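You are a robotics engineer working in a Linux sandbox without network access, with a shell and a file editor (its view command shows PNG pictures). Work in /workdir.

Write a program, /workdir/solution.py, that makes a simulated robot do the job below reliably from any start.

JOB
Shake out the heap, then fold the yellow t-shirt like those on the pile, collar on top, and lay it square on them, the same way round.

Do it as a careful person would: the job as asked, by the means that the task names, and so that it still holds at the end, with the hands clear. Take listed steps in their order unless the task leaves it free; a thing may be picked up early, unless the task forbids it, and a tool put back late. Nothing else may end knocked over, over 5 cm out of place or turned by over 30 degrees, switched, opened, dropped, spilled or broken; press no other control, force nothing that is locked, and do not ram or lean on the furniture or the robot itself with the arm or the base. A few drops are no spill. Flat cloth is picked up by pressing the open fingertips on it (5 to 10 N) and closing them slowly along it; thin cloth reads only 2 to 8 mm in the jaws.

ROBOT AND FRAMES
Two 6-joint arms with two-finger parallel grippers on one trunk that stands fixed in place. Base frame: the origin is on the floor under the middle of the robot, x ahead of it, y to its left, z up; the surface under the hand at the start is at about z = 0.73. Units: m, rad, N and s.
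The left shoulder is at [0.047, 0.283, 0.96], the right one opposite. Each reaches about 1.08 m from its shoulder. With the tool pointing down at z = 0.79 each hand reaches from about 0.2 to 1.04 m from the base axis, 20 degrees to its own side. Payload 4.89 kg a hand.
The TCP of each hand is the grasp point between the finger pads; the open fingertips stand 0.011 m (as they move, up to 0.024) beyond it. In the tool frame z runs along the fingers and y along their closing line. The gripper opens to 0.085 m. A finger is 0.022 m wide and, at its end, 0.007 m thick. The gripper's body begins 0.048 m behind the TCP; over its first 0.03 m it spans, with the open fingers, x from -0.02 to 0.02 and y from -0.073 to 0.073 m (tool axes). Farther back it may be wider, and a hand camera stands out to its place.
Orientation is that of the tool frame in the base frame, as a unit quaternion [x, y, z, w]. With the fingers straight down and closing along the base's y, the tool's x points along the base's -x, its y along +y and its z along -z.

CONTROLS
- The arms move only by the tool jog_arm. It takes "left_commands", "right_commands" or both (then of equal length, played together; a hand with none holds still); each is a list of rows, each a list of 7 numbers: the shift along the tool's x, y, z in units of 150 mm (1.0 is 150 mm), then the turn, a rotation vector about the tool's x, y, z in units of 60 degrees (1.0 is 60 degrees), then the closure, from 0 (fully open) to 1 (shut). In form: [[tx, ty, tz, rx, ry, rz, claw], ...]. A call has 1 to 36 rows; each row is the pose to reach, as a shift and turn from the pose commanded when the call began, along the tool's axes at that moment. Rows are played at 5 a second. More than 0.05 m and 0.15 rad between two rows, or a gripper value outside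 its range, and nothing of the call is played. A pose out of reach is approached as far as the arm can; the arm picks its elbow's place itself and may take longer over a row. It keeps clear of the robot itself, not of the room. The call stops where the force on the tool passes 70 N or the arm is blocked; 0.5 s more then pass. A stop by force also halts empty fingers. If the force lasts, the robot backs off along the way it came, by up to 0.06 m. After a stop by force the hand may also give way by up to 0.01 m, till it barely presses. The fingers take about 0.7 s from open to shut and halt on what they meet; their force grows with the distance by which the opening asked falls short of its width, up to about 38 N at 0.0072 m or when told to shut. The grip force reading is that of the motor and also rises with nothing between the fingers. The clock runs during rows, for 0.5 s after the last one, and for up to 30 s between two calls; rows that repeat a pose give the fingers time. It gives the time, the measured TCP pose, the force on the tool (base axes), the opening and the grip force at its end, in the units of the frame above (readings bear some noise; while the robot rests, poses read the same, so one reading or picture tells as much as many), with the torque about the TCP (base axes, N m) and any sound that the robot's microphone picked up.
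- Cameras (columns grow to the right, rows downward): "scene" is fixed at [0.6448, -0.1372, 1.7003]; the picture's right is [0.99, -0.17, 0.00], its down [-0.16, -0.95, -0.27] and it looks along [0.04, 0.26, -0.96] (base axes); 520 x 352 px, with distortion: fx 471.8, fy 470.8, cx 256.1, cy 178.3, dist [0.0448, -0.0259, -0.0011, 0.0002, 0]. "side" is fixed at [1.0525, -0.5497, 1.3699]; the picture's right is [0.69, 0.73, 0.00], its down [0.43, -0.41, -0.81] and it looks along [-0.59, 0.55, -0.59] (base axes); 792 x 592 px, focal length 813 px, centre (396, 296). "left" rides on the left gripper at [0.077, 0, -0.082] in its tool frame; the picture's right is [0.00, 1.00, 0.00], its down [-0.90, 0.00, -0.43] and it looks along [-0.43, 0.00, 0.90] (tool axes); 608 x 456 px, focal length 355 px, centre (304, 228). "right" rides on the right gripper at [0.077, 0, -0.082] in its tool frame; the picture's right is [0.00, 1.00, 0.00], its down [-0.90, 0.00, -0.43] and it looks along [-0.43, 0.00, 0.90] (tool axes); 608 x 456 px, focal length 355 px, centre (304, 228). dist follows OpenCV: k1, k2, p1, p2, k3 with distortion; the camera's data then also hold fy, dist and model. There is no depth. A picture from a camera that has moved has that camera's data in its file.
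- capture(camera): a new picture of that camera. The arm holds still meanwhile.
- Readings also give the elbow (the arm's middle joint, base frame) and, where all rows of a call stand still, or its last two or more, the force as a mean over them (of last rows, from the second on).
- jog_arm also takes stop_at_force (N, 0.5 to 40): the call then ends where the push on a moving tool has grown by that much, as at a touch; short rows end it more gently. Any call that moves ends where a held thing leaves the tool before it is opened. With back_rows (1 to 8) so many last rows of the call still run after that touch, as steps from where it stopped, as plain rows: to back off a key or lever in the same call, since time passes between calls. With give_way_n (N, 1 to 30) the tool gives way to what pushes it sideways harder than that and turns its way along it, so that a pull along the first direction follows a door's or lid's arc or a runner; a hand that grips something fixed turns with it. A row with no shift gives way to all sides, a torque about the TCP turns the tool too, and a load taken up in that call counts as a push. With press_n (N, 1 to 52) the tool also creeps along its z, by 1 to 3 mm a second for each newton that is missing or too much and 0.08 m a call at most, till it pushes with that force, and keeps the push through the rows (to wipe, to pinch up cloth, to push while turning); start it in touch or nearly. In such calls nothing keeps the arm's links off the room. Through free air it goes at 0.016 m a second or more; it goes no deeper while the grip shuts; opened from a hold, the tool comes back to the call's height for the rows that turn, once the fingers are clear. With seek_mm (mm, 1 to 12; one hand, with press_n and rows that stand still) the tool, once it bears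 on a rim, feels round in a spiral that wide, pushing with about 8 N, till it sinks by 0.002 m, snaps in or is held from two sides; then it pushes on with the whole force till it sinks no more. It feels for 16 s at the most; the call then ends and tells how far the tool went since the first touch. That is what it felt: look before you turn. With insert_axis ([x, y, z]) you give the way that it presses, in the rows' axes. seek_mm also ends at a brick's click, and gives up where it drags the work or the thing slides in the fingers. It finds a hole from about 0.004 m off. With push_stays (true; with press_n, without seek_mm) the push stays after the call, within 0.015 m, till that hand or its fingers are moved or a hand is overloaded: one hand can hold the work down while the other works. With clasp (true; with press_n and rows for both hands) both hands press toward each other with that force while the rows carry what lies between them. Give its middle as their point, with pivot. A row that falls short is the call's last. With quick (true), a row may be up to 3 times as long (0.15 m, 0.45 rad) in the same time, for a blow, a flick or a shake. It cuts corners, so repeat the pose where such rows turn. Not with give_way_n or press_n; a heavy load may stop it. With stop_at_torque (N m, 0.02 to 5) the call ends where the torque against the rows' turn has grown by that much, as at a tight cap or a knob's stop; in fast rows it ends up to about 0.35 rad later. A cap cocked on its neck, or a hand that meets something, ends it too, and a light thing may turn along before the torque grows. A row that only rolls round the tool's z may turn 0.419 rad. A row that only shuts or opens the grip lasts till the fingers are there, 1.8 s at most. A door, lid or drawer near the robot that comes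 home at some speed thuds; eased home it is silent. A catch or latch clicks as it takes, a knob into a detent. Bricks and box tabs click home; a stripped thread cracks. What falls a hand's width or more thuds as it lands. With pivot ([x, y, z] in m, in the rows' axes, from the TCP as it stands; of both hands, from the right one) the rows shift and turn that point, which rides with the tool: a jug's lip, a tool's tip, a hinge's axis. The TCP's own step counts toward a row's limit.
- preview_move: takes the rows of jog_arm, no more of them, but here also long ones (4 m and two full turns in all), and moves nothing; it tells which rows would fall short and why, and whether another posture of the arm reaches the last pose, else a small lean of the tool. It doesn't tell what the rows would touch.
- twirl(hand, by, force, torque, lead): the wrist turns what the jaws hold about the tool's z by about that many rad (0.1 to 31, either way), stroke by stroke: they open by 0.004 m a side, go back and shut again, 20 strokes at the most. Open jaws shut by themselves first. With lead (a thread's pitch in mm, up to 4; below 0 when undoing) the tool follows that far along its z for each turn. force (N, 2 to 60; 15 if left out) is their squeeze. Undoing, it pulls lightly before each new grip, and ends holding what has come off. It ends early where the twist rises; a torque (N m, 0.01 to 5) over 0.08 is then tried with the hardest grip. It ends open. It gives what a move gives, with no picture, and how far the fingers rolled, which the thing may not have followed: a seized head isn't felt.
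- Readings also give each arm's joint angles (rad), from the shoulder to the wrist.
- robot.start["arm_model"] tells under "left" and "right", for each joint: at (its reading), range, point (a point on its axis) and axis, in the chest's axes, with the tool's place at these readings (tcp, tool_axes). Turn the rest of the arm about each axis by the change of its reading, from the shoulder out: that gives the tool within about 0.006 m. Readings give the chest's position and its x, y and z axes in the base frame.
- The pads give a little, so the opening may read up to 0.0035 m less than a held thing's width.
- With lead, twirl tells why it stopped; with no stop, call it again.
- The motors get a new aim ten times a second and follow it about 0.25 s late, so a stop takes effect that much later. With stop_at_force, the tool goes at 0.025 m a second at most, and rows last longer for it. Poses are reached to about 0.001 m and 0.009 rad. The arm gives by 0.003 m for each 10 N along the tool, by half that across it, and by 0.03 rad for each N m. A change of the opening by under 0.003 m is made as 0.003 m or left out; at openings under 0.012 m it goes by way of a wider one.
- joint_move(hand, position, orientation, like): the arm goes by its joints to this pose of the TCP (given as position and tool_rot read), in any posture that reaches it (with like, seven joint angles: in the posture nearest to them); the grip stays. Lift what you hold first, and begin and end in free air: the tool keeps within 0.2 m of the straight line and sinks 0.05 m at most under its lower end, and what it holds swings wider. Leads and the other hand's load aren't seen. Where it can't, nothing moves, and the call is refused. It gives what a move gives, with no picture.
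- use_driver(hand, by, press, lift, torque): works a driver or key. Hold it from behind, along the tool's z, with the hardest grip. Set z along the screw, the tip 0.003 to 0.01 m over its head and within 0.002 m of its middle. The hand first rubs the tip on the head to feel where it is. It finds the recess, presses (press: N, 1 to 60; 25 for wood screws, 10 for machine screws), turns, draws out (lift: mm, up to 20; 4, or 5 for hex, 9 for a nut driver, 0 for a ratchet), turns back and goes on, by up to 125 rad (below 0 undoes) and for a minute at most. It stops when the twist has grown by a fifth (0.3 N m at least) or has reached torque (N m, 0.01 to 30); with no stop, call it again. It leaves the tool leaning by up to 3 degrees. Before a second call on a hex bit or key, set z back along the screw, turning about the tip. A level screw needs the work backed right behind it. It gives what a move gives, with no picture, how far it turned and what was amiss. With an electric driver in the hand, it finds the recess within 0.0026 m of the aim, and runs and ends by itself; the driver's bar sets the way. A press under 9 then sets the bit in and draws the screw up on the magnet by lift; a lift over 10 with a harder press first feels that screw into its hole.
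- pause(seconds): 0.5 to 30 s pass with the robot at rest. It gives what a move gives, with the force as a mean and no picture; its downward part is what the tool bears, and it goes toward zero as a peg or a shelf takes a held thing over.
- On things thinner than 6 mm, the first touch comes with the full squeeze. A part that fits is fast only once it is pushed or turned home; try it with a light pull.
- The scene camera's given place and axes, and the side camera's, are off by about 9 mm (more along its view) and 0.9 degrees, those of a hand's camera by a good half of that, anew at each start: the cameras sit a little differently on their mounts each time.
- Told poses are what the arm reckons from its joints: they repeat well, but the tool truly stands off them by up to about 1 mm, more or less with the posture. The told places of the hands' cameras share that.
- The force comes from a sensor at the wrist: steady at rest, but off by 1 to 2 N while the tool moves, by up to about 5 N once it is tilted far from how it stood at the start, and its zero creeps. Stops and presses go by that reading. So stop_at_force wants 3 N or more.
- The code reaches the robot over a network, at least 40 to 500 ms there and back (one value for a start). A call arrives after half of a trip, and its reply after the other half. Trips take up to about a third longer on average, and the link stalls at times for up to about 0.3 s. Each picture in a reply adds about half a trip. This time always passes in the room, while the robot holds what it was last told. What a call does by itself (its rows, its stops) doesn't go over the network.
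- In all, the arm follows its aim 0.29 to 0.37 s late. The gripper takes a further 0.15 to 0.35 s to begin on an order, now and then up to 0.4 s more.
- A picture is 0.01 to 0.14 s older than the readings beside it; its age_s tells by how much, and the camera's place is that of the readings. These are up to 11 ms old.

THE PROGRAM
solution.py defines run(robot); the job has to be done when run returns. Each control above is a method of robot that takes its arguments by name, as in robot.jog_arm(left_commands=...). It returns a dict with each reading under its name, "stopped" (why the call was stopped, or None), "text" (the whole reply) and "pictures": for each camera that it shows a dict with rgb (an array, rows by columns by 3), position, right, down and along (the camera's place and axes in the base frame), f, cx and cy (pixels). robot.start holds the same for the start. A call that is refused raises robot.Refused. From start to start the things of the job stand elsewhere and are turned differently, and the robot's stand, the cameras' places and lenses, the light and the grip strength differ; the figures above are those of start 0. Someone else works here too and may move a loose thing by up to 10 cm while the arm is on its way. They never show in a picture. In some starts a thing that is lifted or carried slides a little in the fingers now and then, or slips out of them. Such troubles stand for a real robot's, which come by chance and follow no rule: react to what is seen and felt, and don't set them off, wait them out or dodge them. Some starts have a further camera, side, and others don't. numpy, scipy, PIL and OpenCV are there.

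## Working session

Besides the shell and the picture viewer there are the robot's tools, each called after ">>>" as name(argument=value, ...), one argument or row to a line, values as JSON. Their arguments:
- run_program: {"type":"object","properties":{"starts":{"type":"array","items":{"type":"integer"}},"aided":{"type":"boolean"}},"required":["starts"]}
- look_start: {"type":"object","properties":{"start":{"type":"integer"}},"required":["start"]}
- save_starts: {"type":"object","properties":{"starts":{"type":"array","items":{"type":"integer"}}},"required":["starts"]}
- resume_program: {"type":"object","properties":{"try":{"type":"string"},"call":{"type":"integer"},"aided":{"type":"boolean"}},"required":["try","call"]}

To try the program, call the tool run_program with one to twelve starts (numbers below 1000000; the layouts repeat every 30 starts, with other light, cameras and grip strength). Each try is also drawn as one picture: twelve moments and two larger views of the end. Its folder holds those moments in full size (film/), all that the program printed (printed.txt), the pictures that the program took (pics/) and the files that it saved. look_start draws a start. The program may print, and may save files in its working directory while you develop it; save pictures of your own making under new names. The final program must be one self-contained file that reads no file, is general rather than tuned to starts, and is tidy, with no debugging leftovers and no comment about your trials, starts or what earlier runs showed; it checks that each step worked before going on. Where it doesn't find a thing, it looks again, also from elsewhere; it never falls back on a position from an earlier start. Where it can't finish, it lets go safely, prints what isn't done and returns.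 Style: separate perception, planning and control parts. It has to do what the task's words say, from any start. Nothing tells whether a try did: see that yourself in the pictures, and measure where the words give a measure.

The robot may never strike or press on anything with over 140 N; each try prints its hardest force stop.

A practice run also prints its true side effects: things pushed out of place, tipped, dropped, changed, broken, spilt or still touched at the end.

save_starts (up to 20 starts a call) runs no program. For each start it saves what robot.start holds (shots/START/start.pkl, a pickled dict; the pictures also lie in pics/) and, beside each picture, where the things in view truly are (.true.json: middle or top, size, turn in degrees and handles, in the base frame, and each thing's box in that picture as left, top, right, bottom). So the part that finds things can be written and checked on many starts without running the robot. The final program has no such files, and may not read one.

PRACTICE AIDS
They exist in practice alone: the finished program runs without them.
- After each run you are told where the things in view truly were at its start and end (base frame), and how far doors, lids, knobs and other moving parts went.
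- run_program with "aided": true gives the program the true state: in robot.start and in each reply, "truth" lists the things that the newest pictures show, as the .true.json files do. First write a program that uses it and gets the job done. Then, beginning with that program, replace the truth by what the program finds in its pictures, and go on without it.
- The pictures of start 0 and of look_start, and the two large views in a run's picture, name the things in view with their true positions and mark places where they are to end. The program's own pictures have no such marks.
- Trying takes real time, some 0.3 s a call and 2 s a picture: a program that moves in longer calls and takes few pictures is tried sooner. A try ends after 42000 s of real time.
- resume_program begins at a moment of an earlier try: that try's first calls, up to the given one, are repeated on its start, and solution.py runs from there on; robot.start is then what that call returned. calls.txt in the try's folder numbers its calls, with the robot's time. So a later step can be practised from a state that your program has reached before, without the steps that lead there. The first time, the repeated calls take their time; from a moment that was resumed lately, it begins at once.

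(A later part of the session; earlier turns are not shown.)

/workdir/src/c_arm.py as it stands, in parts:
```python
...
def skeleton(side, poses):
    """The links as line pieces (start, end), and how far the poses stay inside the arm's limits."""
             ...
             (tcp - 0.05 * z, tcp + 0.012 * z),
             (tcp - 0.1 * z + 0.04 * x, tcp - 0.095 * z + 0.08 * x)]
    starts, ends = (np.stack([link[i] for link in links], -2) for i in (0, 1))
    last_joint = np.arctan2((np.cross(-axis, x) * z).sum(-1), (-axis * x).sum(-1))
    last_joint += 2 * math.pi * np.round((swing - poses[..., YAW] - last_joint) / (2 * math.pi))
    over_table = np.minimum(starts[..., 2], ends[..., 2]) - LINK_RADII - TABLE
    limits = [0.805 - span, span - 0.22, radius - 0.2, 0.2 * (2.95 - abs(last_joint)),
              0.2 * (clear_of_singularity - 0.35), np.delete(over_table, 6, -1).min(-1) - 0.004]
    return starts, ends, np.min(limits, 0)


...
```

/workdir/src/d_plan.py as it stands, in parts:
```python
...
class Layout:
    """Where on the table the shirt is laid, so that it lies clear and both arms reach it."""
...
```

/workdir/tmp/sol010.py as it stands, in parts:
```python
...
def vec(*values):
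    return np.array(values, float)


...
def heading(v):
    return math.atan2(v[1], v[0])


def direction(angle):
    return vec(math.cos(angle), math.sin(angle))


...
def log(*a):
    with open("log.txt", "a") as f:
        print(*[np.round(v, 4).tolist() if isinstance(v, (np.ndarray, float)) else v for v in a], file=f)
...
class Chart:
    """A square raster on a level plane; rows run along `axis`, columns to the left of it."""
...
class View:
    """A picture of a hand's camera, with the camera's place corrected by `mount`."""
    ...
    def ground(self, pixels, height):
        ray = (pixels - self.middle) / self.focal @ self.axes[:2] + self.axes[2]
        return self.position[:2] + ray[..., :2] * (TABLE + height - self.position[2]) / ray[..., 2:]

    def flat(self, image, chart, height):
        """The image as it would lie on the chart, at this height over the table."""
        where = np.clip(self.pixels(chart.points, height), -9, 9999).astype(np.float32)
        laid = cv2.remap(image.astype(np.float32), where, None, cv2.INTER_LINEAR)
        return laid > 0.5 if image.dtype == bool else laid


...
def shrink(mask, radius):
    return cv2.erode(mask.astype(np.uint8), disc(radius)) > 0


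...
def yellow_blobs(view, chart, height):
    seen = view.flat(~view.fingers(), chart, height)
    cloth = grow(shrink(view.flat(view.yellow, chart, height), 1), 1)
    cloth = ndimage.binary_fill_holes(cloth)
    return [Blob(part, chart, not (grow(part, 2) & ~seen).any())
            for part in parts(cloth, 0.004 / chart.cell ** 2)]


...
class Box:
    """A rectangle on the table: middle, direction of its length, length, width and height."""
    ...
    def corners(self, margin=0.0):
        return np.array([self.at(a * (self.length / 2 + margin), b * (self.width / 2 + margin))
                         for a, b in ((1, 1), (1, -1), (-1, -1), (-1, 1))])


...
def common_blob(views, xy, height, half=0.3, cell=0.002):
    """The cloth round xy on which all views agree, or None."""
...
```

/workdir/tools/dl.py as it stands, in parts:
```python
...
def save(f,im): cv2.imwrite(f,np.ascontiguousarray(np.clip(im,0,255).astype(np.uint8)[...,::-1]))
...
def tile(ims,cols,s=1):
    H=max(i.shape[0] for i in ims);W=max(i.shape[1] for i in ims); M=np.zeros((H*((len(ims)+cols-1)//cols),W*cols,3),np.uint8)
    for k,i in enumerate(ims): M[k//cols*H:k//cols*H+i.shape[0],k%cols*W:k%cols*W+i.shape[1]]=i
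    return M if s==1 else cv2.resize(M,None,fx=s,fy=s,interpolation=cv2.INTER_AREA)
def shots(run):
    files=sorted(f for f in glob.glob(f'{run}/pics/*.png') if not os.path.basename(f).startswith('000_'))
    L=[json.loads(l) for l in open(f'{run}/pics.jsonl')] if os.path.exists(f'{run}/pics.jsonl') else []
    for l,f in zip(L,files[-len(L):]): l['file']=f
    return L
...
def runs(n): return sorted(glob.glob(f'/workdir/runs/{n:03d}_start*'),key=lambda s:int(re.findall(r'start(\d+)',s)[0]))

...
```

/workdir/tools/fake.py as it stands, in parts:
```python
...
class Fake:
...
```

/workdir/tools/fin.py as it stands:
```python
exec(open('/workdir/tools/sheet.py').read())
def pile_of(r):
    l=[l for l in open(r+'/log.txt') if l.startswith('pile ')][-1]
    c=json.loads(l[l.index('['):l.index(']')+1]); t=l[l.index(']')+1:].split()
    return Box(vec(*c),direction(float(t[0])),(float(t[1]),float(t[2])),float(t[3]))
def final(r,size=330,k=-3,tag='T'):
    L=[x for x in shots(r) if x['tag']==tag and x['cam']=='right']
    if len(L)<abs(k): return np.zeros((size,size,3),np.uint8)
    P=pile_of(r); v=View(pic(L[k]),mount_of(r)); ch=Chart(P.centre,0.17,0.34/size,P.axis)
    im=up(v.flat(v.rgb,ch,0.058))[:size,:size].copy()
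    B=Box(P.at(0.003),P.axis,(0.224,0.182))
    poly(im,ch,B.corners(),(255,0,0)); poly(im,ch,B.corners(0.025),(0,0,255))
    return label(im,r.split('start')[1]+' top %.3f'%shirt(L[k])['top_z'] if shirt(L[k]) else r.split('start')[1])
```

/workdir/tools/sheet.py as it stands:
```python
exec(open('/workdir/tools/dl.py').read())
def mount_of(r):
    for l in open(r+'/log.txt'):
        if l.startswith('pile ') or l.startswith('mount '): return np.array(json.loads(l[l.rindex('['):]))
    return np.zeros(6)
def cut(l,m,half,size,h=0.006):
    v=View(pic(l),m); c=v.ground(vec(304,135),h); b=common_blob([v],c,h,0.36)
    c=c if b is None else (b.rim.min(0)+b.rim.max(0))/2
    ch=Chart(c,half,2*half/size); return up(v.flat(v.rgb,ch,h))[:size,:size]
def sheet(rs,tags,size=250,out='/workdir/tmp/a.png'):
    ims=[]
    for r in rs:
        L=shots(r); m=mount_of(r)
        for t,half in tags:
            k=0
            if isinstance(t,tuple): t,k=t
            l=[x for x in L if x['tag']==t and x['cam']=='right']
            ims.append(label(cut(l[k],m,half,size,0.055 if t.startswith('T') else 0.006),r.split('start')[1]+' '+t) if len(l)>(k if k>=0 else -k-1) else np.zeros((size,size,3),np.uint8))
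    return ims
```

```bash
cd /workdir; cat > tools/cases.py <<'E'
exec(open('/workdir/tools/fin.py').read())
from fake import Fake
def cases():
    out={}
    for i in range(30):
        f=Fake(i); P=None
        for n in (14,15,16,17,13,10,9):
            for r in runs(n):
                if int(r.split('start')[1])%30==i and P is None and os.path.exists(r+'/log.txt'):
                    try: P=pile_of(r)
                    except Exception as e: pass
        th=[t for t in f.start['truth'] if t['name'].startswith('folded')]
        known=P is not None
        if P is None:
            t=max(th,key=lambda t:t['centre'][2]); P=Box(vec(*t['centre'][:2]),direction(math.radians(t['yaw']+90)),(.214,.178),.042); known=t['name']!='folded'
        out[i]=(f.x0,f.y0,P,known)
    return out
E
cat > tmp/v.py <<'E'
exec(open('/workdir/tools/cases.py').read())
C=cases()
for i,(x0,y0,P,k) in C.items():
    L=Layout(np.array([[x0,y0]]),P)
    room=(L.foot-0.41*direction(L.angle))[1]-P.corners(0.025)[:,1].max()
    print(i,k,round(x0,3),round(y0,3),P.centre.round(2),round(math.degrees(heading(P.axis))),'|',L.foot.round(2),round(math.degrees(L.angle)),L.pull,'room %.2f'%room)
E
python3 tmp/v.py
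```

```text
0 True 0.406 0.074 [ 0.68 -0.76] 13 | [ 0.71 -0.01] 80 0.08 room 0.21
1 True 0.306 0.074 [ 0.52 -0.66] -13 | [0.63 0.  ] 75 0.0 room 0.13
2 True 0.456 -0.026 [ 0.74 -0.72] -21 | [ 0.72 -0.07] 80 0.08 room 0.10
3 True 0.406 0.174 [ 0.68 -0.68] 16 | [0.66 0.08] 90 0.0 room 0.21
4 True 0.406 0.124 [ 0.62 -0.65] 19 | [0.66 0.07] 90 0.0 room 0.16
5 False 0.456 -0.026 [ 0.71 -0.83] 0 | [ 0.72 -0.07] 80 0.08 room 0.24
6 True 0.256 0.074 [ 0.52 -0.76] -25 | [0.63 0.  ] 75 0.0 room 0.21
7 True 0.356 0.374 [ 0.63 -0.36] -15 | [0.61 0.22] 90 0.08 room 0.03
8 True 0.356 0.224 [ 0.61 -0.59] -22 | [0.63 0.09] 90 0.0 room 0.12
9 True 0.306 0.074 [ 0.47 -0.68] 15 | [0.63 0.  ] 75 0.0 room 0.15
10 True 0.406 0.124 [ 0.6  -0.59] 20 | [0.66 0.07] 90 0.0 room 0.10
11 True 0.406 0.124 [ 0.68 -0.62] 1 | [0.66 0.07] 90 0.0 room 0.17
12 True 0.306 0.074 [ 0.54 -0.66] 12 | [0.63 0.  ] 75 0.0 room 0.13
13 True 0.256 0.174 [ 0.53 -0.52] 29 | [0.55 0.1 ] 90 0.0 room 0.05
14 True 0.206 0.224 [ 0.48 -0.51] 13 | [0.5  0.15] 90 0.0 room 0.11
15 True 0.356 0.174 [ 0.58 -0.61] -20 | [0.63 0.09] 90 0.0 room 0.14
16 True 0.406 -0.076 [ 0.69 -0.88] 15 | [ 0.71 -0.14] 70 0.08 room 0.22
17 True 0.306 0.074 [ 0.51 -0.64] 4 | [0.63 0.  ] 75 0.0 room 0.13
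18 True 0.306 -0.076 [ 0.59 -0.81] -14 | [ 0.62 -0.14] 75 0.0 room 0.14
19 True 0.256 0.074 [ 0.47 -0.64] 22 | [0.63 0.  ] 75 0.0 room 0.09
20 True 0.356 0.224 [ 0.66 -0.46] -12 | [0.61 0.11] 90 0.0 room 0.03
21 True 0.256 0.074 [ 0.53 -0.7 ] -12 | [0.63 0.  ] 75 0.0 room 0.17
22 False 0.256 0.074 [ 0.51 -0.73] 0 | [0.63 0.  ] 75 0.0 room 0.22
23 True 0.356 0.374 [ 0.65 -0.4 ] -3 | [0.61 0.15] 90 0.0 room 0.02
24 True 0.256 0.174 [ 0.53 -0.57] 18 | [0.55 0.1 ] 90 0.0 room 0.11
25 True 0.406 0.174 [ 0.62 -0.56] -14 | [0.66 0.08] 90 0.0 room 0.09
26 False 0.306 0.024 [ 0.56 -0.78] 0 | [ 0.63 -0.05] 75 0.0 room 0.22
27 True 0.306 0.124 [ 0.56 -0.73] 23 | [0.63 0.03] 80 0.0 room 0.20
28 True 0.306 0.224 [ 0.48 -0.62] 7 | [0.58 0.09] 90 0.0 room 0.18
29 False 0.306 0.124 [ 0.56 -0.68] 0 | [0.63 0.03] 80 0.0 room 0.19
```

```bash
cd /workdir; grep -h "limit\|reach\|short\|blocked" runs/013_*/log.txt runs/010_*/log.txt | cut -c1-600 | head; tail -12 runs/013_start16/log.txt | cut -c1-200; python3 - <<'E'
import pickle
s=pickle.load(open('/workdir/shots/0/start.pkl','rb'))
for j in s['arm_model']['right']['joints']: print(j)
print(s['arm_model']['right'].keys(), s.keys())
E
```

```text
#54 t=163.8 T 29 rows 23s l[0.501, 0.316, 0.28, -0.597, 0.097, -0.002] f[0.0, -0.0, -0.0] o0.0508 r[0.638, -0.966, 0.217, -1.196, -0.367, 0.006] f[0.0, 0.0, -0.0] o0.0488 right hand out of reach, approached as far as the arm can: row 8 (row 8: joint 3 at its end (1 is at the shoulder); short by 0.005 m and 0.07 rad)
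#55 t=165.6 T 22 rows 7s l[0.501, 0.314, 0.28, -0.597, 0.097, -0.002] f[0.0, -1.0, 0.0] o0.0508 r[0.639, -0.959, 0.227, -1.012, -0.345, 0.004] f[0.0, 0.0, -0.0] o0.0848 right hand out of reach, approached as far as the arm can: row 2 (row 2: joint 3 at its end (1 is at the shoulder); short by 0.005 m and 0.07 rad)
#47 t=155.0 T 36 rows 129s r[0.725, 0.042, 0.037, 1.637, 0.35, 0.653] f[0.0, -2.0, 3.0] o0.0069 right hand out of reach, approached as far as the arm can: row 6 (row 6: joint 3 at its end (1 is at the shoulder); short by 0.005 m and 0.087 rad)
#50 PIC 16 right T 
#51 t=159.1 T 36 rows 788s r[0.63, -0.977, 0.054, -2.158, -0.453, 0.0] f[0.0, -1.0, -2.0] o0.0064
#52 PIC 17 right T 
#53 t=161.5 T 5 rows 185s r[0.618, -0.994, 0.153, -2.158, -0.453, 0.0] f[-0.0, -1.0, -2.0] o0.0356
#54 t=163.8 T 29 rows 23s l[0.501, 0.316, 0.28, -0.597, 0.097, -0.002] f[0.0, -0.0, -0.0] o0.0508 r[0.638, -0.966, 0.217, -1.196, -0.367, 0.006] f[0.0, 0.0, -0.0] o0.0488 right hand out of reach, appr
#55 t=165.6 T 22 rows 7s l[0.501, 0.314, 0.28, -0.597, 0.097, -0.002] f[0.0, -1.0, 0.0] o0.0508 r[0.639, -0.959, 0.227, -1.012, -0.345, 0.004] f[0.0, 0.0, -0.0] o0.0848 right hand out of reach, approa
#56 t=170.4 T 20 rows 19s l[0.5, 0.3, 0.28, -0.608, 0.101, 0.005] f[0.0, 0.0, 0.0] o0.0508 r[0.693, -0.876, 0.365, 1.572, -0.15, 0.003] f[0.0, 0.0, 0.0] o0.0848
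#57 PIC 18 right T 
#58 t=173.9 T 13 rows 14s l[0.5, 0.3, 0.28, -0.608, 0.101, 0.005] f[0.0, 0.0, -0.0] o0.0508 r[0.54, -0.883, 0.247, 0.003, 0.448, 0.005] f[-0.0, -1.0, -2.0] o0.0848
#59 PIC 19 right T 
#60 t=177.6 T 13 rows 15s l[0.5, 0.3, 0.28, -0.606, 0.101, 0.004] f[0.0, -0.0, -0.0] o0.0508 r[0.693, -0.752, 0.202, -1.568, 0.499, -0.005] f[1.0, 0.0, -0.0] o0.0848
#61 PIC 20 right T Traceback (most recent call last):
  File "<stdin>", line 3, in <module>
KeyError: 'joints'
```

```bash
cd /workdir; cat > tmp/v.py <<'E'
exec(open('/workdir/tools/fin.py').read())
for r in runs(13):
    L=[x for x in shots(r) if x['cam']=='right']; m=mount_of(r); P=pile_of(r); out=[]
    for k in (0,5):
        v=View(pic(L[k]),m*(k>0))
        out.append([(b.centre.round(2).tolist(),round(b.fill,2),round(b.area,3),b.whole) for b in yellow_blobs(v,Chart((0.7,-0.3),0.9,0.004),0.03)])
    print(r[-2:],*out)
    o=[]
    for t in ('heap','S1','S2','F1','F2','X'):
        l=[x for x in L if x['tag']==t][-1]; v=View(pic(l),m); c=v.ground(vec(304,160),0.004); b=common_blob([v],c,0.004,0.4)
        o.append('%s %d %.3f %.2f'%(t,b.whole,b.area,b.fill))
    print('    ',*o,sep=' | ')
E
python3 tmp/v.py
```

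```text
t0 [([0.69, -0.76], 0.94, 0.038, False), ([0.8, -0.11], 0.71, 0.031, False)] [([0.79, -0.1], 0.76, 0.03, True)]
     | heap 1 0.030 0.72 | S1 1 0.089 0.72 | S2 1 0.135 0.77 | F1 1 0.105 0.73 | F2 1 0.068 0.93 | X 1 0.035 0.91
t1 [([0.52, -0.66], 0.94, 0.038, True), ([0.73, -0.12], 0.69, 0.028, False)] [([0.72, -0.11], 0.76, 0.029, True)]
     | heap 1 0.030 0.73 | S1 1 0.088 0.73 | S2 1 0.136 0.72 | F1 1 0.105 0.76 | F2 1 0.072 0.91 | X 1 0.041 0.90
t2 [([0.73, -0.72], 0.94, 0.037, False), ([0.84, -0.17], 0.72, 0.025, False)] [([0.85, -0.18], 0.77, 0.03, True), ([0.75, -0.63], 0.8, 0.004, False)]
     | heap 1 0.031 0.73 | S1 1 0.090 0.71 | S2 1 0.137 0.73 | F1 1 0.106 0.74 | F2 1 0.069 0.89 | X 1 0.038 0.91
t4 [([0.61, -0.65], 0.94, 0.036, True), ([0.73, -0.1], 0.74, 0.018, False)] [([0.73, -0.04], 0.75, 0.029, True), ([0.65, -0.57], 0.6, 0.009, False)]
     | heap 1 0.030 0.74 | S1 1 0.090 0.72 | S2 1 0.135 0.74 | F1 1 0.102 0.77 | F2 1 0.070 0.90 | X 1 0.039 0.91
t6 [([0.52, -0.77], 0.94, 0.038, True), ([0.7, -0.13], 0.71, 0.023, False)] [([0.69, -0.09], 0.74, 0.028, True)]
     | heap 1 0.029 0.74 | S1 1 0.090 0.71 | S2 1 0.134 0.73 | F1 1 0.102 0.79 | F2 1 0.072 0.93 | X 1 0.041 0.92
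t9 [([0.47, -0.7], 0.94, 0.039, True), ([0.72, -0.13], 0.7, 0.031, False)] [([0.71, -0.11], 0.74, 0.029, True)]
     | heap 1 0.030 0.74 | S1 1 0.092 0.73 | S2 1 0.134 0.72 | F1 1 0.101 0.74 | F2 1 0.074 0.86 | X 1 0.040 0.91
11 [([0.68, -0.61], 0.96, 0.036, True), ([0.77, -0.09], 0.72, 0.021, False)] [([0.76, -0.06], 0.75, 0.028, True), ([0.7, -0.58], 0.69, 0.023, False)]
     | heap 1 0.030 0.72 | S1 1 0.089 0.73 | S2 1 0.135 0.80 | F1 1 0.103 0.79 | F2 1 0.068 0.94 | X 1 0.033 0.88
14 [([0.48, -0.5], 0.93, 0.037, True)] [([0.5, -0.48], 0.64, 0.028, False), ([0.56, 0.05], 0.72, 0.027, True)]
     | heap 1 0.030 0.72 | S1 1 0.091 0.72 | S2 1 0.135 0.79 | F1 1 0.099 0.80 | F2 1 0.068 0.89 | X 1 0.038 0.81
16 [([0.68, -0.88], 0.88, 0.037, False), ([0.73, -0.21], 0.69, 0.032, False)] [([0.73, -0.21], 0.76, 0.029, False)]
     | heap 1 0.030 0.73 | S1 1 0.088 0.71 | S2 1 0.135 0.75 | F1 1 0.106 0.74 | F2 1 0.070 0.91 | X 1 0.035 0.89
18 [([0.59, -0.81], 0.94, 0.036, True), ([0.7, -0.24], 0.72, 0.03, False)] [([0.7, -0.22], 0.76, 0.027, True)]
     | heap 1 0.029 0.73 | S1 1 0.091 0.72 | S2 1 0.131 0.76 | F1 1 0.096 0.73 | F2 1 0.064 0.88 | X 1 0.039 0.81
19 [([0.47, -0.64], 0.94, 0.037, True), ([0.66, -0.13], 0.72, 0.019, False)] [([0.64, -0.09], 0.75, 0.028, True)]
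     | heap 1 0.030 0.74 | S1 1 0.090 0.73 | S2 1 0.135 0.75 | F1 1 0.100 0.77 | F2 1 0.069 0.91 | X 1 0.038 0.93
23 [([0.65, -0.4], 0.92, 0.037, False)] [([0.65, -0.4], 0.94, 0.039, False), ([0.75, 0.25], 0.63, 0.028, False)]
     | heap 1 0.035 0.72 | S1 1 0.088 0.73 | S2 1 0.134 0.77 | F1 1 0.101 0.78 | F2 1 0.070 0.94 | X 1 0.035 0.90
```

```bash
cd /workdir; cat > tmp/v.py <<'E'
exec(open('/workdir/tools/fin.py').read())
s=pickle.load(open('/workdir/shots/0/start.pkl','rb'))
print(s['arm_model']['right'])
src=open('/workdir/src/c_arm.py').read().replace("return starts, ends, np.min(limits, 0)","return starts, ends, np.min(limits, 0), limits, last_joint")
exec(src)
for p in ([0.638,-0.966,0.217,-1.196,-0.367,0.006],[0.639,-0.959,0.227,-1.012,-0.345,0.004],[0.618,-0.994,0.153,-2.158,-0.453,0],[0.693,-0.876,0.365,1.572,-0.15,0],[0.725,0.042,0.037,1.637,0.35,0.653]):
    k=skeleton('right',vec(*p,0.05,0)); print(p,np.round(k[3],3),k[4])
E
python3 tmp/v.py
```

```text
{'at': [-0.10071, 0.06877, 0.0, 1.65597, 1.72473, 1.56992, -0.10088], 'range': [[-2.96706, 2.96706], [-1.65806, 1.95477], [0.0, 0.0], [0.03491, 2.86234], [-1.15192, 4.76475], [-2.96706, 2.96706], [-3.05433, 3.05433]], 'point': [[0.06, -0.42, 0.0], [0.0739, -0.2827, 0.0], [0.0739, -0.2827, 0.0], [0.0898, -0.416, 0.424], [0.4752, -0.4549, 0.3639], [0.4879, -0.3286, 0.3639], [0.5874, -0.3385, 0.2639]], 'axis': [[0.0, 0.0, 1.0], [0.1005, 0.9949, 0.0], [0.0, 0.0, 0.0], [0.1005, 0.9949, 0.0], [-0.1005, -0.9949, 0.0], [-0.9949, 0.1005, 0.0001], [0.0, 0.0009, -1.0]], 'slides': [False, False, False, False, False, False, False], 'tcp': [0.5874, -0.3384, 0.1218], 'tool_axes': [[-1.0, -0.0001, 0.0], [-0.0001, 1.0, 0.0009], [0.0, 0.0009, -1.0]]}
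[0.638, -0.966, 0.217, -1.196, -0.367, 0.006] [-0.018  0.603  0.681  0.546  0.129  0.273] 0.22187119674786157
[0.639, -0.959, 0.227, -1.012, -0.345, 0.004] [-0.017  0.602  0.677  0.575  0.13   0.283] 0.07545406578656812
[0.618, -0.994, 0.153, -2.158, -0.453, 0] [0.057 0.528 0.632 0.387 0.115 0.206] 1.0148343655551504
[0.693, -0.876, 0.365, 1.572, -0.15, 0] [0.052 0.533 0.558 0.122 0.129 0.424] -2.3376557942136538
[0.725, 0.042, 0.037, 1.637, 0.35, 0.653] [-0.01   0.595  0.705  0.315  0.108  0.073] -1.3735480961924955
```

```bash
cd /workdir; cat > tmp/v.py <<'E'
exec(open('/workdir/tools/fin.py').read())
ims=[]
for r in runs(13):
    L=[x for x in shots(r) if x['cam']=='right']; m=mount_of(r); P=pile_of(r)
    v=View(pic([x for x in L if x['tag']=='T'][-3]),m); ch=Chart(P.centre,0.12,0.001,P.axis)
    rgb=v.flat(v.rgb,ch,0.07); R,G,B=np.moveaxis(rgb,-1,0); y=v.flat(v.yellow,ch,0.07)
    q=G/(R+1); c=q[shrink(y,3)]; ym=np.median(c)
    inner=ndimage.binary_fill_holes(y)&~y
    print(r[-2:],'yellow g/r %.2f %.2f %.2f'%tuple(np.percentile(c,[1,50,99])),'min %.2f'%q[inner].min(),'hole %.2f %.2f %.2f'%tuple(np.percentile(q[inner],[10,50,90])), rgb[inner][q[inner].argmin()].round(), rgb[inner][q[inner].argmax()].round())
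    im=rgb.copy(); im[~y]=(255,255,255); im[q>1.25*ym]=(0,0,255); im[q<0.72*ym]=(255,0,0); ims.append(up(im))
save('/workdir/tmp/a.png',tile(ims,6))
E
python3 tmp/v.py
```

```text
t0 yellow g/r 0.78 0.81 0.87 min 0.45 hole 1.02 1.35 1.40 [146.  66.  54.] [53. 78. 51.]
t1 yellow g/r 0.76 0.79 0.85 min 0.45 hole 1.02 1.29 1.34 [198.  90.  66.] [ 72. 103.  59.]
t2 yellow g/r 0.81 0.85 0.91 min 0.49 hole 1.08 1.41 1.47 [177.  87.  69.] [62. 96. 58.]
t4 yellow g/r 0.83 0.86 0.93 min 0.49 hole 1.07 1.42 1.48 [173.  86.  70.] [ 69. 106.  70.]
t6 yellow g/r 0.79 0.82 0.88 min 0.46 hole 1.07 1.36 1.40 [159.  74.  58.] [56. 83. 52.]
t9 yellow g/r 0.77 0.79 0.84 min 0.45 hole 1.04 1.29 1.33 [211.  96.  72.] [ 76. 105.  63.]
11 yellow g/r 0.78 0.82 0.88 min 0.47 hole 1.04 1.35 1.39 [191.  90.  74.] [ 69. 102.  68.]
14 yellow g/r 0.82 0.86 0.92 min 0.48 hole 1.09 1.45 1.49 [147.  71.  55.] [50. 79. 51.]
16 yellow g/r 0.83 0.86 0.93 min 0.50 hole 1.09 1.43 1.48 [196.  98.  78.] [ 70. 109.  69.]
18 yellow g/r 0.80 0.83 0.89 min 0.48 hole 0.98 1.34 1.42 [173.  83.  69.] [60. 89. 59.]
19 yellow g/r 0.82 0.84 0.92 min 0.50 hole 1.05 1.38 1.43 [222. 112.  87.] [ 88. 130.  82.]
23 yellow g/r 0.82 0.84 0.91 min 0.49 hole 1.05 1.39 1.43 [218. 107.  87.] [ 85. 124.  81.]
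```

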